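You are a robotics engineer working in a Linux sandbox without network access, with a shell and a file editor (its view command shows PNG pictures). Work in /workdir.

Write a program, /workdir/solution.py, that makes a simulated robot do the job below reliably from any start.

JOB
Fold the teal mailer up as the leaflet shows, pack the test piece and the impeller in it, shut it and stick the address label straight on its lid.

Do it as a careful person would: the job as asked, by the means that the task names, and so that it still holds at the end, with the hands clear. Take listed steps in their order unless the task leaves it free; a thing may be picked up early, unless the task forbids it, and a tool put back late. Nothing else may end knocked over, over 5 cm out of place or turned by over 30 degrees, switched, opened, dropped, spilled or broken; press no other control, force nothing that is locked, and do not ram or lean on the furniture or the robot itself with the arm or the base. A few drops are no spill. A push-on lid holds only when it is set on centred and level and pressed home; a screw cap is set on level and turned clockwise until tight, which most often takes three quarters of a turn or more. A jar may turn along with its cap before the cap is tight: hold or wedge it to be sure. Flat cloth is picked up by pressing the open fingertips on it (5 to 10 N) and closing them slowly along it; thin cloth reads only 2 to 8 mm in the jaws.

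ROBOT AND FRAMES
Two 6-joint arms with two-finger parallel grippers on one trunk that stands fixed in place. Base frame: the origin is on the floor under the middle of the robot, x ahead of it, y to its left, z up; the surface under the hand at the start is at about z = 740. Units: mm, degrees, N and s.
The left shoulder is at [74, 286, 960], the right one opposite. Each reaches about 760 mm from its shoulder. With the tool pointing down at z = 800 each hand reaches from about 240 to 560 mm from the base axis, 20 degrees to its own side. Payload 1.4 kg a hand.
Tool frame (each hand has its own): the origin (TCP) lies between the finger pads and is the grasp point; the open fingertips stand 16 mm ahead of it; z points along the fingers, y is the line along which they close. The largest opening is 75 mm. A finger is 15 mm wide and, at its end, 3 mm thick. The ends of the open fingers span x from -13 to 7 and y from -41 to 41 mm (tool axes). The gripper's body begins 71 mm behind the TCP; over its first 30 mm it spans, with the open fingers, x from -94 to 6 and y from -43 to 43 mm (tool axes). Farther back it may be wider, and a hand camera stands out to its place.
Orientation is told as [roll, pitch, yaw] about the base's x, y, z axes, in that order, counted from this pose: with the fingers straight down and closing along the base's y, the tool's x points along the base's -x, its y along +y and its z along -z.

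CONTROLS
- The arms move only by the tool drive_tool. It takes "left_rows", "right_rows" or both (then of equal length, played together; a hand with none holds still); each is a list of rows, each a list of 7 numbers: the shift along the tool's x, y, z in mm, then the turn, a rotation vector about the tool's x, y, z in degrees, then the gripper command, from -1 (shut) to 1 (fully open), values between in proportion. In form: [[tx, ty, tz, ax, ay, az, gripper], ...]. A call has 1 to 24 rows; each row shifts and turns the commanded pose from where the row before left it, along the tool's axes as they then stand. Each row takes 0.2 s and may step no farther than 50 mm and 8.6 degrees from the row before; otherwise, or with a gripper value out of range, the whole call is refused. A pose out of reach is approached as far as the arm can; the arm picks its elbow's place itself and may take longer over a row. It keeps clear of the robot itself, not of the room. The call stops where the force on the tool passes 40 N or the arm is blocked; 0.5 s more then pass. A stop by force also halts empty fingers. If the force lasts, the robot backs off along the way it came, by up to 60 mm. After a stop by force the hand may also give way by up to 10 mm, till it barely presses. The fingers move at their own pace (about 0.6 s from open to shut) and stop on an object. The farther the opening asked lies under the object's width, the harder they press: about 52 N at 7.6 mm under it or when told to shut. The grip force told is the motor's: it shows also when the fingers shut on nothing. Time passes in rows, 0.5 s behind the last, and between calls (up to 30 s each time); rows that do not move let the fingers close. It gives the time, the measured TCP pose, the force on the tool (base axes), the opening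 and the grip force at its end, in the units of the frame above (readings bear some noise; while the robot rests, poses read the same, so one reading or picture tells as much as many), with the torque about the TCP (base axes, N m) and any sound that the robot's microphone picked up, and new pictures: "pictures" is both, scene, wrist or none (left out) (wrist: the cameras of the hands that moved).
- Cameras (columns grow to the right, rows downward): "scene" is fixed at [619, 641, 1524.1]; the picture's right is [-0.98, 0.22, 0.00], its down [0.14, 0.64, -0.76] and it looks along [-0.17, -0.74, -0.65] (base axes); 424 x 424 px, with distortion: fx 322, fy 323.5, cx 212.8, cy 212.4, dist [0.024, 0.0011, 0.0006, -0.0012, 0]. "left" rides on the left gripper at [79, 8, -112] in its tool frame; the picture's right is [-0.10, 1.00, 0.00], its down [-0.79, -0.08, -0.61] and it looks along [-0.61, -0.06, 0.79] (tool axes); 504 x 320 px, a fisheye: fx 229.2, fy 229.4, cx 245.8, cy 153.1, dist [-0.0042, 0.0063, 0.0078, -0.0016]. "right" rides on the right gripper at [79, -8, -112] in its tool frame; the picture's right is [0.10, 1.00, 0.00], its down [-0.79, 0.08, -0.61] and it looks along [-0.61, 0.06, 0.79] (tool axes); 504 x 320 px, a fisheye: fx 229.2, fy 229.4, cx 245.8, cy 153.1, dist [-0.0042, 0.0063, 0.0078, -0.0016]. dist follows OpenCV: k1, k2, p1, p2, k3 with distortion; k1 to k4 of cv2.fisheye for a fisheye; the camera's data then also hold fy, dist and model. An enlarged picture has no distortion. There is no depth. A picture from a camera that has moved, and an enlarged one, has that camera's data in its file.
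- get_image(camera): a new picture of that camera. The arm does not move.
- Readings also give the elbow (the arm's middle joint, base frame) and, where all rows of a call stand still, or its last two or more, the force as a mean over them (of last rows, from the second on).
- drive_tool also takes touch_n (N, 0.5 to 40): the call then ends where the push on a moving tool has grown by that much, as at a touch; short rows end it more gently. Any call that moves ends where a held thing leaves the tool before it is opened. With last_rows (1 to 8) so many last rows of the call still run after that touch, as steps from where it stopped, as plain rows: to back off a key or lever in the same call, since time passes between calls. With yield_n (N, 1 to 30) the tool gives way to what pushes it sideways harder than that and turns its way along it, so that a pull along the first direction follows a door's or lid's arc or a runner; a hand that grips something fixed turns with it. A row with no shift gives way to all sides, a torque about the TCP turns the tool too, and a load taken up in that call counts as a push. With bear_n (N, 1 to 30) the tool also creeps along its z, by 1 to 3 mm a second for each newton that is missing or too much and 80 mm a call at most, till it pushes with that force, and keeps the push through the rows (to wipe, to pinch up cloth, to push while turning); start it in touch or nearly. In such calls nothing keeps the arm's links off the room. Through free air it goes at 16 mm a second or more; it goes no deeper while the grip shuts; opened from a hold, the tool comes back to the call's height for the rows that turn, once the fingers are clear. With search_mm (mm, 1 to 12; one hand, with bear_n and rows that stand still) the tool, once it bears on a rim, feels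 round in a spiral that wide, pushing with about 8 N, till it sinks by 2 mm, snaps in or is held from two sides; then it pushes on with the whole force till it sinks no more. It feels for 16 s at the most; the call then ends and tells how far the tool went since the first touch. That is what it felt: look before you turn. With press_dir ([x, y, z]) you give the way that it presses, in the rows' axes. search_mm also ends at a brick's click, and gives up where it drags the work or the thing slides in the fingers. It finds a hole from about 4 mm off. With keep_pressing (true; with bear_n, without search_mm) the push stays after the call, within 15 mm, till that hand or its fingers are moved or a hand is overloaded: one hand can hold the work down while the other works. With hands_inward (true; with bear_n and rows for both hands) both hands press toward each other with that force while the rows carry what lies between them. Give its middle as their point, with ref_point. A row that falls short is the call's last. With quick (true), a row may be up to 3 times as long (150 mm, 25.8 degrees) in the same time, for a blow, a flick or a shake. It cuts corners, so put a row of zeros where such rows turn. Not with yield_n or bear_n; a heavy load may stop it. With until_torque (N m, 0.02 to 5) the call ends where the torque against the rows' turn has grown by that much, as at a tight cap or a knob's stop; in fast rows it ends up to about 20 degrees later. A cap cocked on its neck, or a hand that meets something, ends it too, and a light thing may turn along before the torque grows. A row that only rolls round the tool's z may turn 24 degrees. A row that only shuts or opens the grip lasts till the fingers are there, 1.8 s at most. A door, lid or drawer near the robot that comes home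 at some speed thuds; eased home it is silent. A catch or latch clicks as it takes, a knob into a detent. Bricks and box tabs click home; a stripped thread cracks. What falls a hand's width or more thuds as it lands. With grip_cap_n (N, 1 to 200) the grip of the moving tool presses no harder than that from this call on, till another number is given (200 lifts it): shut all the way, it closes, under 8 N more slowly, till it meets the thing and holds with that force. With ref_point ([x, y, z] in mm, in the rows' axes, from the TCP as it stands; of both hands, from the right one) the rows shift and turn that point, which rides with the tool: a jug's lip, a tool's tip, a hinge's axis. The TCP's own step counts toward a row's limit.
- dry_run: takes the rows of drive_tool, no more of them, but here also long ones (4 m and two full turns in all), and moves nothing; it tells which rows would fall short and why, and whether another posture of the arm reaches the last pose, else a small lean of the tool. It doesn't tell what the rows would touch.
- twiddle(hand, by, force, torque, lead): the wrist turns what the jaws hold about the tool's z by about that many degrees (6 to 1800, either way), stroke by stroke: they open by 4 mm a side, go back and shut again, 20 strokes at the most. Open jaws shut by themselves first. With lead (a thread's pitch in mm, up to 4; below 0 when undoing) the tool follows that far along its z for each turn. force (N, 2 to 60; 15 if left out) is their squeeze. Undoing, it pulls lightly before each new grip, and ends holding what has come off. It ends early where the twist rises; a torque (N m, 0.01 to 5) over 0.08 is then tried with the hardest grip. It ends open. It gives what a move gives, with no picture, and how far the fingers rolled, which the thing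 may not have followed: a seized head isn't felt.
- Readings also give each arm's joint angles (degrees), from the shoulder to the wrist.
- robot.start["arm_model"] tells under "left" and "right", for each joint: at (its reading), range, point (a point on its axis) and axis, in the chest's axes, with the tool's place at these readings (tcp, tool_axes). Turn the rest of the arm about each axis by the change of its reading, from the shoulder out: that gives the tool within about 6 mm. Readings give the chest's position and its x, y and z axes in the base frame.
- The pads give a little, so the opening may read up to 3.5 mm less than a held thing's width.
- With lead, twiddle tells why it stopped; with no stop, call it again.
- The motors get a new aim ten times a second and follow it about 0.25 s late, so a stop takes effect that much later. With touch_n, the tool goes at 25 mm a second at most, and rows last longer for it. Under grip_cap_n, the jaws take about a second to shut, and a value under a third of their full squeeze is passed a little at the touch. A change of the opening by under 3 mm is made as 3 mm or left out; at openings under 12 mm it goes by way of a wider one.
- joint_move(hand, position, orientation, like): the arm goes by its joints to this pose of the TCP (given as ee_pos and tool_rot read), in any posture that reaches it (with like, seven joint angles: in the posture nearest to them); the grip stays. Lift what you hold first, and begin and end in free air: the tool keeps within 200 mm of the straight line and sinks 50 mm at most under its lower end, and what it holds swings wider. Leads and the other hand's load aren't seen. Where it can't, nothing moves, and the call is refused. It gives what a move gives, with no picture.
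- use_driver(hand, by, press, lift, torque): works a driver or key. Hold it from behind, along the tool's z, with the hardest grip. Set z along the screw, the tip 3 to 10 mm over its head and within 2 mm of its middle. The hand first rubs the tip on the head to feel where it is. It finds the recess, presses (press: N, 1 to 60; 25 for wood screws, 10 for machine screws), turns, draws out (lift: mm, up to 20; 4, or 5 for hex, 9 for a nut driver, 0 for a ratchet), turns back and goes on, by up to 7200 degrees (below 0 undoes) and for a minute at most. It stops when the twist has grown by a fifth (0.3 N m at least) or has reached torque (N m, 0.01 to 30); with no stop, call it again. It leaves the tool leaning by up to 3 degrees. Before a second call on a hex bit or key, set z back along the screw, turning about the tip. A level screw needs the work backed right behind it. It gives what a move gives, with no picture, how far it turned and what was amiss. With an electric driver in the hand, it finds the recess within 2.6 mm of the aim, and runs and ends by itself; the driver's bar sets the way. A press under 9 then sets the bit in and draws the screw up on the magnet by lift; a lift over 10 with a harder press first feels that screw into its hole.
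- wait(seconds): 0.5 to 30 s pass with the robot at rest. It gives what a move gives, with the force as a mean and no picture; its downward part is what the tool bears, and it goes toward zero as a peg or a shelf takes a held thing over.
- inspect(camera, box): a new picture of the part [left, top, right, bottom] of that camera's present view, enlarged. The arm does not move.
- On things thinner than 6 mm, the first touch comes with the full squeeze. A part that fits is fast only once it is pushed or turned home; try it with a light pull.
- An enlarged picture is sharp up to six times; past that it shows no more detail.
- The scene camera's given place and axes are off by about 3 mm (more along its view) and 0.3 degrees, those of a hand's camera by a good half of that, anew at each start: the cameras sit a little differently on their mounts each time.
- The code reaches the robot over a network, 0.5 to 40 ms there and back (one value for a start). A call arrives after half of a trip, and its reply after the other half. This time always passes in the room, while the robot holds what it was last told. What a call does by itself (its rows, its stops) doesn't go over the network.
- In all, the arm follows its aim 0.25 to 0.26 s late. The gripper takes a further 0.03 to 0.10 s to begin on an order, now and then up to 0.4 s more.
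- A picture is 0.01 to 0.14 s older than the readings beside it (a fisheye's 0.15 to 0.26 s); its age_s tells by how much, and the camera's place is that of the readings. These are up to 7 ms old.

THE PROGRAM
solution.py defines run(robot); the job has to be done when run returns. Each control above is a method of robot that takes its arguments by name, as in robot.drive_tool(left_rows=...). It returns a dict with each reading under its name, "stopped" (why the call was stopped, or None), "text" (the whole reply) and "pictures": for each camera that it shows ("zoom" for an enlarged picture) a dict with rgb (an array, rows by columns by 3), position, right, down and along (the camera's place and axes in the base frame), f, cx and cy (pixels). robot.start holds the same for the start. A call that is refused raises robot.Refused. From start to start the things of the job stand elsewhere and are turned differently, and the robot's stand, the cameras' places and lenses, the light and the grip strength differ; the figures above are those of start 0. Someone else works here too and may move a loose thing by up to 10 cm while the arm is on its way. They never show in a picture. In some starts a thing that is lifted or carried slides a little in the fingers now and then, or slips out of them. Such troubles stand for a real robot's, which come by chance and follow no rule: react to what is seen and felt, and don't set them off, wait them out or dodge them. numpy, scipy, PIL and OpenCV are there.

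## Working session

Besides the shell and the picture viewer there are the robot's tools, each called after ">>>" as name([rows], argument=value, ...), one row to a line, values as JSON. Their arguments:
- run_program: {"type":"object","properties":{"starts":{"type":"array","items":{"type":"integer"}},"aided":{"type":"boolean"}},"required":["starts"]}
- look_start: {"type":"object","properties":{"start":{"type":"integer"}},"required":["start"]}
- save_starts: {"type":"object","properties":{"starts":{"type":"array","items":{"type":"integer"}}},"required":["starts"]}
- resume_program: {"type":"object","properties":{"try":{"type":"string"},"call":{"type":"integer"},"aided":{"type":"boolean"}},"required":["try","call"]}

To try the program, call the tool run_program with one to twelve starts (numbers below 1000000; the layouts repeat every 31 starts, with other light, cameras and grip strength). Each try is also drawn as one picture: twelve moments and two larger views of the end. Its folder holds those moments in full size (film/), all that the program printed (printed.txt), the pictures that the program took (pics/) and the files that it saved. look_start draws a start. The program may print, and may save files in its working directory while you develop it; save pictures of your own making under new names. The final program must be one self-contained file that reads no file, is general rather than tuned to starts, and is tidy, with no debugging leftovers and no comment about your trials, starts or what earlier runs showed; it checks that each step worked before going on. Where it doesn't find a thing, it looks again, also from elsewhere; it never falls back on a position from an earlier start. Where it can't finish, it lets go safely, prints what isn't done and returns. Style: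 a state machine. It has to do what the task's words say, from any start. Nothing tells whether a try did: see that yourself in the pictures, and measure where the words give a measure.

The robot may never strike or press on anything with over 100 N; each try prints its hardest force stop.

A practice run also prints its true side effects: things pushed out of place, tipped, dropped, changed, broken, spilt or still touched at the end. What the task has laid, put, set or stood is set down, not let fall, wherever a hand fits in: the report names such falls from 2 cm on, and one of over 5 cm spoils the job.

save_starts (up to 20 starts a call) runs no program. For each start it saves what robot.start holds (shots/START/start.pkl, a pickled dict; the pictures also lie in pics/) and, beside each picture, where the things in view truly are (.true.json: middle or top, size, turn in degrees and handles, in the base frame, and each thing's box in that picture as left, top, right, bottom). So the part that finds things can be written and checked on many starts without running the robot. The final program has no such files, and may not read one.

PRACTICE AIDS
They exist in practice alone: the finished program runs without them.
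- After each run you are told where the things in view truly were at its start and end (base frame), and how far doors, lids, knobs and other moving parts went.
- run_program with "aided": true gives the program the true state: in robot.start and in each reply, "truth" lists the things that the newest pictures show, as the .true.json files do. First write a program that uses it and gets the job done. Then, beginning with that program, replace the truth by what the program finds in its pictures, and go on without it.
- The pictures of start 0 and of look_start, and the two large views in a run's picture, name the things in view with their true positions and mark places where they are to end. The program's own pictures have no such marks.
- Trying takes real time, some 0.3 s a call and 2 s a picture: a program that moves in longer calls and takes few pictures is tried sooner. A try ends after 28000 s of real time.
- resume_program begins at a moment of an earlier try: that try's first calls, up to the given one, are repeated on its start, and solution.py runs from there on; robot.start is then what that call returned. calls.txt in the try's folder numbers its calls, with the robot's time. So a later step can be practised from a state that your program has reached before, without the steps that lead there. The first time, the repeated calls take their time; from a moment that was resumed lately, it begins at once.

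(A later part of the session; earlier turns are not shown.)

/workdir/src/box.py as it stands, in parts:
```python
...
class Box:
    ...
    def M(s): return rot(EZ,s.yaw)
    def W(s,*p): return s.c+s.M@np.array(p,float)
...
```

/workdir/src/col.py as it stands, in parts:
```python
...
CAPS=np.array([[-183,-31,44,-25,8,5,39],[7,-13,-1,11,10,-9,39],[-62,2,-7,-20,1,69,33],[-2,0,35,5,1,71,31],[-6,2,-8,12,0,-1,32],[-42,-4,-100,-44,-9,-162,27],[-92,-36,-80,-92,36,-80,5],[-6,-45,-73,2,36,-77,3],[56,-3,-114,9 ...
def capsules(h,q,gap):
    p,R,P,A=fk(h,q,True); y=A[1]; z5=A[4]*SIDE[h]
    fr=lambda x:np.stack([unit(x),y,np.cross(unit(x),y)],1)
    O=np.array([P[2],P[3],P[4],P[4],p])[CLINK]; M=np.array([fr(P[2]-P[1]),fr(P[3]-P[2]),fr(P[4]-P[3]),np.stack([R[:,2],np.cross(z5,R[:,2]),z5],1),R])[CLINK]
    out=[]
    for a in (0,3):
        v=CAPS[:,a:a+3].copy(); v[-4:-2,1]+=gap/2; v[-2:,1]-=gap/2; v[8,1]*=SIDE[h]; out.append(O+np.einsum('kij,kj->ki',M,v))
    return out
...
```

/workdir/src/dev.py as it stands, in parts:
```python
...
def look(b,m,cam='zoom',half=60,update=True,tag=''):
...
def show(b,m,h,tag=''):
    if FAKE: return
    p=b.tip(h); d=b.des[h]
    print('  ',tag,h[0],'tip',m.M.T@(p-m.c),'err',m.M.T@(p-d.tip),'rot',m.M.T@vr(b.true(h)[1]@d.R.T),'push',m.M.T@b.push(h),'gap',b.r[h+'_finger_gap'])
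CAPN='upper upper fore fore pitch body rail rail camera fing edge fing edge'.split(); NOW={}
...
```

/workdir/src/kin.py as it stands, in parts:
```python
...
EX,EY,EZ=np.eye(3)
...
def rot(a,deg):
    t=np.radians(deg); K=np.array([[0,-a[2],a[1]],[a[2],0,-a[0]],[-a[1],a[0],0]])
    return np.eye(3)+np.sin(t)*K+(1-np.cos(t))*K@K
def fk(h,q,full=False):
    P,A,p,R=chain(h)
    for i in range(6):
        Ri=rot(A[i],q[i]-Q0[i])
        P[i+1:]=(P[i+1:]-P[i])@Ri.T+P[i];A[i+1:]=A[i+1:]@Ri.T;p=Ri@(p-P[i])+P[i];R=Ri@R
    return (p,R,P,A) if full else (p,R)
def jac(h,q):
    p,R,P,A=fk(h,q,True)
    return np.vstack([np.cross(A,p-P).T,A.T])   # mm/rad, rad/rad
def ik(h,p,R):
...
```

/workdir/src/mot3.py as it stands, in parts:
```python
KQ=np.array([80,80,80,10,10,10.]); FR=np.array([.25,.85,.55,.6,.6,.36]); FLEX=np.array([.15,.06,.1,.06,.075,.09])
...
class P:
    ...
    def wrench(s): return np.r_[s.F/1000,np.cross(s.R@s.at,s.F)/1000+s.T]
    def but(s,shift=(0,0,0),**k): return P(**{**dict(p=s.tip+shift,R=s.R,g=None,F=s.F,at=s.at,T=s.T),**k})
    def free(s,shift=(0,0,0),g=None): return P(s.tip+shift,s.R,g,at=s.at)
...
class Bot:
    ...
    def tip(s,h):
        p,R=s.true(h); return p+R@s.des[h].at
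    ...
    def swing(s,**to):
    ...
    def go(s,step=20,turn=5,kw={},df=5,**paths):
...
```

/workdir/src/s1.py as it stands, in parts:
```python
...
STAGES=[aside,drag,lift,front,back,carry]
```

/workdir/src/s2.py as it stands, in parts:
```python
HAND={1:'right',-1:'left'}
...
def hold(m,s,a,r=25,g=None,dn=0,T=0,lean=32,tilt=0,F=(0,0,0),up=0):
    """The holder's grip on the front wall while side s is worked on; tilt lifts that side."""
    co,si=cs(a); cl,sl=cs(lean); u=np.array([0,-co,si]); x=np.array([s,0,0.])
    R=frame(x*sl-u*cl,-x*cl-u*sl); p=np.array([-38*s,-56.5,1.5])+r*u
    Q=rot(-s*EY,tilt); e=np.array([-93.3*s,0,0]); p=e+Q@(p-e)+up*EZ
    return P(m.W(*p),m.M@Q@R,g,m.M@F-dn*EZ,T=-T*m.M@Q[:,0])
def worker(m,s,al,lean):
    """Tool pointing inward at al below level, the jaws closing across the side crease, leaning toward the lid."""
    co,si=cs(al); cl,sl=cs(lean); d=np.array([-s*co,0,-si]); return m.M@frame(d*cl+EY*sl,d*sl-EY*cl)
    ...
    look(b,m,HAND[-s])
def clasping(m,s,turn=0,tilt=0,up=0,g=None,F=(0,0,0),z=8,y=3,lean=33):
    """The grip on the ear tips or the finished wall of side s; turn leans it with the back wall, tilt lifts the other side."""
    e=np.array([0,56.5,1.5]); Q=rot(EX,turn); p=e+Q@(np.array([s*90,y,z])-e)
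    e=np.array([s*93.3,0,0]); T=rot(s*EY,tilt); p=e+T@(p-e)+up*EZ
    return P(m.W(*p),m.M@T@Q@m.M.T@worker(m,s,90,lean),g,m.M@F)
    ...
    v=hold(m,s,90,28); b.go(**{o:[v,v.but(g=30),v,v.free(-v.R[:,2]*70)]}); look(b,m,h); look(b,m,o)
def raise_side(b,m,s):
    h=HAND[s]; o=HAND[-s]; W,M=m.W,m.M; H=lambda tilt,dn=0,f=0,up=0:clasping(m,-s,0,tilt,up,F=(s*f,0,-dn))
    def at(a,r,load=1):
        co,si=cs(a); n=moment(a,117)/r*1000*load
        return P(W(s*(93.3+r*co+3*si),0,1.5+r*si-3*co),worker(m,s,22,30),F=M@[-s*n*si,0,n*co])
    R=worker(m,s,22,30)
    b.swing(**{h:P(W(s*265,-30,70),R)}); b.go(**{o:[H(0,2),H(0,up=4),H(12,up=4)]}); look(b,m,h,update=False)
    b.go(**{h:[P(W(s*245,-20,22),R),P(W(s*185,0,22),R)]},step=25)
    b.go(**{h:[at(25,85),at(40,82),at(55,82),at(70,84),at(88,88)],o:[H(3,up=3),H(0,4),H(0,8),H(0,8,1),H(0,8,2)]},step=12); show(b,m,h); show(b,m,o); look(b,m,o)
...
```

```bash
cd /workdir && cat > /tmp/p2.py <<'E'
exec(open('plan.py').read())
for X in (400,420,440):
  m=Box((X,0),-90)
  for lean in (25,33,40):
    w=clasping(m,-1,lean=lean); out=[]
    for F in ((0,0,0),(0,-4,-8),(0,-8,-20),(0,0,-20)):
        w=w.but(F=m.M@F); q=ik('left',w.p,w.R); q2=q+np.degrees(jac('left',q).T@w.wrench()/KQ)*(1+FLEX)
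        a0,a1=capsules('left',q2,3); p=a0[:,None]+(a1-a0)[:,None]*np.linspace(0,1,6)[:,None]
        e=np.maximum([-100,-440,770]-p,p-[162,440,880]); d=(np.linalg.norm(np.maximum(e,0),axis=-1)+np.minimum(e.max(-1),0)).min(1)-CAPS[:,6]
        out.append((CAPN[np.argmin(d)],round(d.min()),(fk('left',q2)[0]-w.p).round()))
    print(X,lean,q.round(),out)
E
python3 /tmp/p2.py
```

```text
400 25 [ 34.  34. 115.  10. 104.  32.] [('camera', 88, array([ 0.,  0., -0.])), ('camera', 46, array([-60.,  24., -30.])), ('camera', 2, array([-134.,   59.,  -49.])), ('camera', 40, array([-70.,  39., -48.]))]
400 33 [ 37.  31. 123.  -2. 109.  32.] [('camera', 77, array([-0., -0.,  0.])), ('camera', 31, array([-62.,  27., -35.])), ('camera', -21, array([-144.,   69.,  -57.])), ('camera', 17, array([-83.,  47., -53.]))]
400 40 [ 39.  30. 130. -13. 114.  32.] [('camera', 71, array([-0.,  0.,  0.])), ('camera', 21, array([-63.,  30., -40.])), ('camera', -37, array([-148.,   76.,  -66.])), ('camera', 1, array([-91.,  54., -59.]))]
420 25 [ 33.  36. 110.  12. 103.  30.] [('camera', 108, array([-0.,  0.,  0.])), ('camera', 65, array([-61.,  23., -32.])), ('camera', 20, array([-138.,   58.,  -53.])), ('camera', 58, array([-72.,  39., -52.]))]
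420 33 [ 35.  34. 119.  -0. 108.  30.] [('camera', 97, array([-0.,  0.,  0.])), ('camera', 49, array([-64.,  27., -37.])), ('camera', -4, array([-149.,   67.,  -61.])), ('camera', 35, array([-86.,  47., -57.]))]
420 40 [ 37.  32. 126. -12. 113.  30.] [('camera', 91, array([-0.,  0., -0.])), ('camera', 39, array([-65.,  29., -42.])), ('camera', -21, array([-154.,   75.,  -70.])), ('camera', 18, array([-95.,  53., -64.]))]
440 25 [ 31.  39. 105.  14. 103.  29.] [('camera', 128, array([-0.,  0.,  0.])), ('camera', 84, array([-63.,  22., -34.])), ('camera', 38, array([-142.,   56.,  -58.])), ('camera', 76, array([-75.,  38., -57.]))]
440 33 [ 33.  36. 114.   1. 107.  29.] [('camera', 117, array([-0., -0.,  0.])), ('camera', 68, array([-66.,  26., -40.])), ('camera', 13, array([-154.,   66.,  -66.])), ('camera', 52, array([-90.,  46., -62.]))]
440 40 [ 35.  35. 121. -11. 112.  28.] [('camera', 111, array([-0., -0.,  0.])), ('camera', 57, array([-67.,  28., -45.])), ('camera', -4, array([-159.,   73.,  -75.])), ('camera', 35, array([-99.,  53., -68.]))]
```

```bash
cd /workdir && python3 - <<'E'
s=open('src/s2.py').read()
a=s.index("def clasping("); c=s.index("def raise_side(b")
s=s[:a]+'''def clasping(m,s,turn=0,tilt=0,up=0,g=None,F=(0,0,0),z=10,y=0,lean=25):
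    """The grip on the ear tips or the finished wall of side s; turn moves it with the back ear, tilt lifts the other side."""
    v=np.array([0,-45,42.]); p=np.array([s*90,y,z])+rot(EX,turn)@v-v
    e=np.array([s*93.3,0,0]); T=rot(s*EY,tilt); p=e+T@(p-e)+up*EZ
    return P(m.W(*p),m.M@T@m.M.T@worker(m,s,90,lean),g,m.M@F)
def clasp(b,m,s):
    h=HAND[s]; o=HAND[-s]; H=lambda f=0:hold(m,s,90,28,dn=10,T=.23,F=(0,f,0))
    a=m.a['back']-91; w=clasping(m,s,a,y=-5); out=-w.R[:,2]
    b.swing(**{h:w.free(out*65,30)}); b.go(**{h:[w.free(out*20),w],o:[H()]}); show(b,m,h)
    b.go(**{h:[w.but(g=0),w,w,w,w,w]},kw=dict(grip_cap_n=7)); show(b,m,h); look(b,m,h,update=False)
    for f in (3,6,9,12):
        b.go(**{h:[clasping(m,s,0,y=-5,F=(0,-.6*f,-.8*f))]},step=4); show(b,m,h,f); look(b,m,o,update=False)
        if np.linalg.norm(b.tip(h)-b.des[h].tip)<3: break
    w=b.des[h]; b.go(**{h:[w.but(g=0),w,w]},kw=dict(grip_cap_n=200)); b.go(**{h:[w.but(F=-5*EZ)]}); show(b,m,h)
    v=hold(m,s,90,28); b.go(**{o:[v,v.but(g=30),v,v.free(-v.R[:,2]*70)]}); look(b,m,h); look(b,m,o)
'''+s[c:]
open('src/s2.py','w').write(s)
open('src/t1.py','w').write('STAGES=STAGES[:STAGES.index(ears2)]\n')
E
python3 dv.py s1,s2,t1 035:ears1
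```

```text
resume runs/035_start22 call 65
  ~ right fear+:rail+7 | clasp b.swing(**{h:w.free(out*65,30)}); b.go(**{h:[w.free(out*20),
  ~ left fear-:fing+3 bear-:edge+8 | clasp b.go(**{h:[w.but(g=0),w,w,w,w,w]},kw=dict(grip_cap_n=7)); sh
  ~ left fear-:fing-1 bear-:edge+2 | clasp b.go(**{h:[clasping(m,s,0,y=-5,F=(0,-.6*f,-.8*f))]},step=4);
  ~ left fear-:fing-1 bear-:edge+9 | clasp w=b.des[h]; b.go(**{h:[w.but(g=0),w,w]},kw=dict(grip_cap_n=2
  ~ left fear-:fing-3 bear-:edge+7 | clasp w=b.des[h]; b.go(**{h:[w.but(g=0),w,w]},kw=dict(grip_cap_n=2
  ~ right fear+:fing-1 | clasp v=hold(m,s,90,28); b.go(**{o:[v,v.but(g=30),v,v.free(-v.R[:,
== mark clasp1 call 72
robot time 13
```

```bash
cd /workdir && ls && ls src && wc -l src/*.py && cat dv.py
```

```text
__pycache__
cal1.pkl
cal1.py
cal2.py
cal3.py
colT.npy
colfit.py
colfit2.py
colfit3.py
colfit4.py
colx.npy
dv.py
fake.py
flex.pkl
flexfit.py
flexfit2.py
flexrows.pkl
geo.py
id.py
mk.sh
mont.py
outl.py
pics
plan.py
probe_all.pkl
rect.py
runs
scan1.py
shots
solution.py
src
start0
tab.py
box.py
cache.py
col.py
dev.py
e1.py
e2.py
e3.py
e4.py
e5.py
e6.py
e7.py
kin.py
mot0.py
mot1.py
mot2.py
mot3.py
s1.py
s2.py
t1.py
vis0.py
   34 src/box.py
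    1 src/cache.py
   21 src/col.py
   53 src/dev.py
   21 src/e1.py
   18 src/e2.py
   27 src/e3.py
   33 src/e4.py
   27 src/e5.py
   33 src/e6.py
   15 src/e7.py
   50 src/kin.py
   60 src/mot0.py
   80 src/mot1.py
   94 src/mot2.py
  106 src/mot3.py
   70 src/s1.py
   68 src/s2.py
    1 src/t1.py
   63 src/vis0.py
  875 total
"""dv.py FILES [RUN:MARK] : builds solution.py for development and checks it on a fake robot"""
import sys,pickle,base64,glob,json
files=sys.argv[1].split(','); res=None
if len(sys.argv)>2:
    run,name=sys.argv[2].split(':'); d=sorted(glob.glob(f'runs/{run}*'))[0]; blob=pickle.load(open(d+'/marks.pkl','rb'))[name]
    res=(name,base64.b64encode(blob).decode()); print('resume',d,'call',pickle.loads(blob)[0]['calls'])
src=''.join(open(f'src/{f}.py').read() for f in ['kin','col','mot3','box','cache','dev']+files)+f'RESUME={res!r}\n'
open('solution.py','w').write(src); g={}; exec(compile(src,'solution.py','exec'),g); globals().update(g); g['FAKE']=True
class Fake:
    Refused=RuntimeError
    def __init__(s,n):
        s.start=pickle.load(open(f'shots/{n}/start.pkl','rb')); s.start['truth']=sum([json.load(open(f))['things'] for f in glob.glob(f'shots/{n}/pics/*.true.json')],[])
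        s.r={k:v for k,v in s.start.items() if k not in('truth',)}; s.r['stopped']=None; s.t=0
        if res:
            for h,(p,R) in pickle.loads(blob)[0]['cmd'].items(): s.r[h+'_ee_pos'],s.r[h+'_tool_rot']=p,torpy(R)
    def drive_tool(s,**k):
        s.r=dict(s.r); s.t+=.5+.2*len(k.get('left_rows') or k['right_rows'])
        for h in SIDE:
            p,R=np.array(s.r[h+'_ee_pos']),rpy(s.r[h+'_tool_rot'])
            for w in k.get(h+'_rows',[]): p,R=p+R@w[:3],R@rv(w[3:6])
            s.r[h+'_ee_pos'],s.r[h+'_tool_rot']=p,torpy(R)
        return s.r
    def get_image(s,**k): return s.r
    wait=inspect=get_image
g['Bot'].true=(lambda f:lambda s,h:(s.des[h].p,s.des[h].R) if hasattr(s,'des') else f(s,h))(g['Bot'].true)
F=Fake(22); g['run'](F); print('robot time',round(F.t))
```

```bash
cd /workdir && cat src/kin.py src/col.py src/mot3.py
```

```text
import cv2
import numpy as np
from scipy.spatial.transform import Rotation as Rot
DOWN=np.diag([-1.,1,-1])
EX,EY,EZ=np.eye(3)
def rv(v): return Rot.from_rotvec(np.radians(v)).as_matrix()
def vr(R): return np.degrees(Rot.from_matrix(R).as_rotvec())
def rpy(a): return Rot.from_euler('xyz',a,degrees=True).as_matrix()@DOWN
def torpy(R): return Rot.from_matrix(R@DOWN).as_euler('xyz',degrees=True)
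def unit(v): v=np.asarray(v,float); return v/np.linalg.norm(v)
SIDE={'left':1,'right':-1}
LO=np.array([-148,-88,2,-88,2,-118.]); HI=np.array([173,118,175,88,178,118.])
Q0=np.array([0,0,90,0,90,0.])
def chain(h):
    s=SIDE[h]
    P=np.array([[60,300*s,919.1],[80,300*s,960],[80,300*s,1224],[325,300*s,1284],[399,300*s,1284],[434.3,300*s,1284]],float)
    A=np.array([[0,0,-s],[0,1,0],[0,1,0],[0,1,0],[0,0,s],[-s,0,0]],float)
    return P,A,np.array([565.3,300*s,1240]),np.array([[0,0,1],[0,1,0],[-1,0,0.]])
def rot(a,deg):
    t=np.radians(deg); K=np.array([[0,-a[2],a[1]],[a[2],0,-a[0]],[-a[1],a[0],0]])
    return np.eye(3)+np.sin(t)*K+(1-np.cos(t))*K@K
def fk(h,q,full=False):
    P,A,p,R=chain(h)
    for i in range(6):
        Ri=rot(A[i],q[i]-Q0[i])
        P[i+1:]=(P[i+1:]-P[i])@Ri.T+P[i];A[i+1:]=A[i+1:]@Ri.T;p=Ri@(p-P[i])+P[i];R=Ri@R
    return (p,R,P,A) if full else (p,R)
def jac(h,q):
    p,R,P,A=fk(h,q,True)
    return np.vstack([np.cross(A,p-P).T,A.T])   # mm/rad, rad/rad
def ik(h,p,R):
    s=SIDE[h]
    W=p-44*R[:,0]*1-166.3*R[:,2]
    d=W[:2]-[60,300*s]; az=np.arctan2(d[1],d[0]); r=np.hypot(*d)-20; z=W[2]-960
    Rl=rot(EZ,-np.degrees(az))@R
    t=Rl[:,2]
    yaw=np.degrees(np.arcsin(np.clip(t[1],-1,1))); pitch=np.degrees(np.arctan2(-t[2],t[0]))
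    if pitch<-90: pitch+=360
    R5=rot(EY,pitch)@rot(EZ,yaw)
    x=R5.T@Rl[:,0]
    roll=np.degrees(np.arctan2(x[1],-x[2]))
    r-=74*np.cos(np.radians(pitch)); z+=74*np.sin(np.radians(pitch))
    L1,L2=264,np.hypot(245,60); D=np.hypot(r,z)
    c=(D*D-L1*L1-L2*L2)/(2*L1*L2)
    if abs(c)>1: return None
    e=np.arccos(c)
    q2=np.degrees(np.arctan2(r,z)-np.arctan2(L2*np.sin(e),L1+L2*np.cos(e)))
    q3=np.degrees(e+np.arctan2(60,245))
    return np.array([-s*np.degrees(az),q2,q3,pitch-q2-(q3-90),90+s*yaw,-s*roll])
def margin(q): return -99 if q is None else float(np.min(np.minimum(q-LO,HI-q)))
CLINK=[1,1,2,2,3,4,4,4,4,4,4,4,4]
CAPS=np.array([[-183,-31,44,-25,8,5,39],[7,-13,-1,11,10,-9,39],[-62,2,-7,-20,1,69,33],[-2,0,35,5,1,71,31],[-6,2,-8,12,0,-1,32],[-42,-4,-100,-44,-9,-162,27],[-92,-36,-80,-92,36,-80,5],[-6,-45,-73,2,36,-77,3],[56,-3,-114,97,8,-120,9],[5,3,18,3,14,-55,3],[0,3,16,-97,23,-55,3],[5,-3,18,3,-14,-55,3],[0,-3,16,-97,-23,-55,3]],float)
def capsules(h,q,gap):
    p,R,P,A=fk(h,q,True); y=A[1]; z5=A[4]*SIDE[h]
    fr=lambda x:np.stack([unit(x),y,np.cross(unit(x),y)],1)
    O=np.array([P[2],P[3],P[4],P[4],p])[CLINK]; M=np.array([fr(P[2]-P[1]),fr(P[3]-P[2]),fr(P[4]-P[3]),np.stack([R[:,2],np.cross(z5,R[:,2]),z5],1),R])[CLINK]
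    out=[]
    for a in (0,3):
        v=CAPS[:,a:a+3].copy(); v[-4:-2,1]+=gap/2; v[-2:,1]-=gap/2; v[8,1]*=SIDE[h]; out.append(O+np.einsum('kij,kj->ki',M,v))
    return out
def segd(a0,a1,b0,b1):
    d1,d2,r=a1-a0,b1-b0,a0-b0; dot=lambda u,v:np.sum(u*v,-1)
    a,e,f,c,b=dot(d1,d1)+1e-9,dot(d2,d2)+1e-9,dot(d2,r),dot(d1,r),dot(d1,d2)
    s=np.clip((b*f-c*e)/(a*e-b*b+1e-6),0,1); t=np.clip((b*s+f)/e,0,1); s=np.clip((b*t-c)/a,0,1)
    return np.linalg.norm(r+d1*s[...,None]-d2*t[...,None],axis=-1)
def clearance(ql,qr,gl=0,gr=0):
    (a0,a1),(b0,b1)=capsules('left',ql,gl),capsules('right',qr,gr); r=CAPS[:,6]
    return float((segd(a0[:,None],a1[:,None],b0[None],b1[None])-r[:,None]-r[None]).min())
def body_clear(h,q,gap=0):
    a0,a1=capsules(h,q,gap); p=a0[:,None]+(a1-a0)[:,None]*np.linspace(0,1,6)[:,None]
    e=np.maximum([-100,-440,770]-p,p-[162,440,880]); return float(((np.linalg.norm(np.maximum(e,0),axis=-1)+np.minimum(e.max(-1),0)).min(1)-CAPS[:,6]).min())
KQ=np.array([80,80,80,10,10,10.]); FR=np.array([.25,.85,.55,.6,.6,.36]); FLEX=np.array([.15,.06,.1,.06,.075,.09])
PLAY=np.array([.15,.05,0,.03,.05,.03]); TABLE=740.
OTHER={'left':'right','right':'left'}
def frame(z,x):
    z=unit(z); x=np.asarray(x,float); x=unit(x-z*(x@z)); return np.stack([x,np.cross(z,x),z],1)
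def cs(a): return np.cos(np.radians(a)),np.sin(np.radians(a))
def pointing(az,al,roll=0):
    d=rot(EZ,az)@EX; c,s=cs(al)
    return frame(d*c-EZ*s,d*s+EZ*c)@rot(EZ,roll)
class P:
    def __init__(s,p,R,g=None,F=(0,0,0),at=(1,0,16),T=(0,0,0)):
        s.R=R; s.at=np.array(at,float); s.tip=np.array(p,float); s.p=s.tip-R@s.at; s.g=g; s.F=np.array(F,float); s.T=np.array(T,float)
    def wrench(s): return np.r_[s.F/1000,np.cross(s.R@s.at,s.F)/1000+s.T]
    def but(s,shift=(0,0,0),**k): return P(**{**dict(p=s.tip+shift,R=s.R,g=None,F=s.F,at=s.at,T=s.T),**k})
    def free(s,shift=(0,0,0),g=None): return P(s.tip+shift,s.R,g,at=s.at)
def tfk(h,q,x):
    p,R=fk(h,q+x[:6]); b=np.array([60,300*SIDE[h],900.]); Rb=rv(x[9:12]); return Rb@(p-b)+b+x[6:9],Rb@R
def tik(h,p,R,x):
    b=np.array([60,300*SIDE[h],900.]); Rb=rv(x[9:12]); q=ik(h,Rb.T@(p-b-x[6:9])+b,Rb.T@R)
    return None if q is None else q-x[:6]
class Bot:
    def __init__(s,robot,cal):
        s.x={h:np.array(cal[h]) for h in SIDE}
        s.robot=robot; s.r=robot.start; s.calls=0; s.truth={}
        s.cmd={h:s.meas(h) for h in SIDE}; s.gap={h:min(75,s.r[h+'_finger_gap']) for h in SIDE}
        s.sg={h:np.zeros(6) for h in SIDE}; s.des={h:P(*s.true(h),at=(0,0,0)) for h in SIDE}
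        s.note(robot.start)
    def note(s,r):
        for t in r.get('truth',[]) or []: s.truth[t['name'].replace('teal mailer ','')]=t
        if 'left_ee_pos' in r: s.r=r
        return r
    def call(s,name,**k):
        s.calls+=1; r=s.note(getattr(s.robot,name)(**k))
        snd={k:v for k,v in r.items() if 'sound' in k or 'heard' in k}
        if snd: print('  SOUND',snd)
        return r
    def meas(s,h): return np.array(s.r[h+'_ee_pos']),rpy(s.r[h+'_tool_rot'])
    def strain(s,h):
        q=ik(h,*s.meas(h)); return q,ik(h,*s.cmd[h])-q-FR*s.sg[h]
    def true(s,h):
        q,e=s.strain(h); return tfk(h,q-PLAY*s.sg[h]-FLEX*e,s.x[h])
    def tip(s,h):
        p,R=s.true(h); return p+R@s.des[h].at
    def tipjac(s,h):
        q,e=s.strain(h); J=jac(h,q); return (J[:3]+np.cross(J[3:].T,s.meas(h)[1]@s.des[h].at).T)/1000
    def push(s,h):
        W=1/(KQ*np.radians(FR)); return np.linalg.lstsq(s.tipjac(h).T*W[:,None],KQ*np.radians(s.strain(h)[1])*W,rcond=None)[0]
    def give(s,h):
        J=s.tipjac(h); return J*((1+FLEX)/KQ)@J.T*1000
    def joints(s,h,w):
        q=tik(h,w.p,w.R,s.x[h])
        if margin(q)<0: raise RuntimeError(f'reach {h} {w.tip} {q}')
        return q
    def aim(s,h,q,qp,wrench):
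        s.sg[h]=np.clip(s.sg[h]+(q-qp)/0.15,-1,1)
        return np.clip(q+(FR+PLAY)*s.sg[h]+np.degrees(jac(h,q).T@wrench/KQ)*(1+FLEX),LO+.5,HI-.5)
    def swing(s,**to):
        Q={h:(s.joints(h,s.des[h]),s.joints(h,w)) for h,w in to.items()}
        for h,w in to.items():
            if w.g is not None: s.gap[h]=w.g
        m=1
        for h,(a,c) in Q.items():
            T=[fk(h,a+(c-a)*f) for f in np.linspace(0,1,9)]
            m=max(m,int(np.ceil(8*max(max(np.linalg.norm(u[0]-v[0])/45,np.linalg.norm(vr(u[1].T@v[1]))/7.5) for u,v in zip(T,T[1:])))))
        seq={h:[(s.aim(h,a+(c-a)*(k+1)/m,a+(c-a)*k/m,np.zeros(6)),s.gap[h]) for k in range(m)] for h,(a,c) in Q.items()}
        s.des.update(to); return s.play(seq,{})
    def go(s,step=20,turn=5,kw={},df=5,**paths):
        seq={h:[] for h in paths}
        for i in range(max(len(v) for v in paths.values())):
            tg={h:v[min(i,len(v)-1)] for h,v in paths.items()}; cur=s.des
            m=max(1,*[int(np.ceil(max(np.linalg.norm(tg[h].p-cur[h].p)/step,np.linalg.norm(vr(cur[h].R.T@tg[h].R))/turn+np.linalg.norm(tg[h].F-cur[h].F)/df+np.linalg.norm(tg[h].T-cur[h].T))-1e-6)) for h in paths])
            for h in paths:
                a,t=cur[h],tg[h]; qp=s.joints(h,a); a0=a.p+a.R@t.at; g0=s.gap[h]
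                if t.g is not None: s.gap[h]=t.g
                for k in range(1,m+1):
                    f=k/m; q=s.joints(h,P(a0+(t.tip-a0)*f,a.R@rv(vr(a.R.T@t.R)*f),at=t.at))
                    seq[h].append((s.aim(h,q,qp,a.wrench()*(1-f)+t.wrench()*f),s.gap[h])); qp=q
                s.des[h]=t
        return s.play(seq,kw)
    def play(s,seq,kw):
        N=len(next(iter(seq.values())))
        Q={k:[x[0] for x in seq[k]] if k in seq else [ik(k,*s.cmd[k])]*N for k in SIDE}
        cl=min(clearance(a,c,s.gap['left'],s.gap['right']) for a,c in zip(Q['left'],Q['right'])); bd=min(body_clear(k,a) for k in seq for a in Q[k]); mg=min(margin(a) for k in seq for a in Q[k])
        if cl<10 or bd<10 or mg<2: print('  ! arm %.0f body %.0f joint %.0f'%(cl,bd,mg),{k:s.des[k].tip for k in seq})
        near(s,seq)
        for a in range(0,N,24):
            args={}
            for h in seq:
                rows=[];p,R=s.cmd[h]
                for q,g in seq[h][a:a+24]:
                    p2,R2=fk(h,q); t,w=R.T@(p2-p),vr(R.T@R2); k=min(1,49.9/max(np.linalg.norm(t),1e-9),8.55/max(np.linalg.norm(w),1e-9))
                    rows.append([float(x) for x in [*t*k,*w*k,g/37.5-1]]);p,R=p+R@t*k,R@rv(w*k)
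                args[h+'_rows']=rows; s.cmd[h]=(p,R)
            r=s.call('drive_tool',**args,**kw)
            bad=[k+r[k] for k in r if 'reach' in k]+([r['stopped']] if r['stopped'] else [])
            if bad:
                for h in seq: s.cmd[h]=s.meas(h); s.des[h]=P(*s.true(h),at=(0,0,0))
                raise RuntimeError(str(bad))
        return r
    def trim(s,h,n,target=None,limit=30,times=3,tol=.7):
        """Raise the push along n until the tip has got to where it should be."""
        for _ in range(times):
            w=s.des[h]; goal=w.tip if target is None else target(); e=n@(goal-s.tip(h))
            if abs(e)<tol: break
            f=np.clip(1.2*e/(n@s.give(h)@n),-n@w.F,limit-n@w.F)
            s.go(**{h:[w.but(F=w.F+f*n)]})
```

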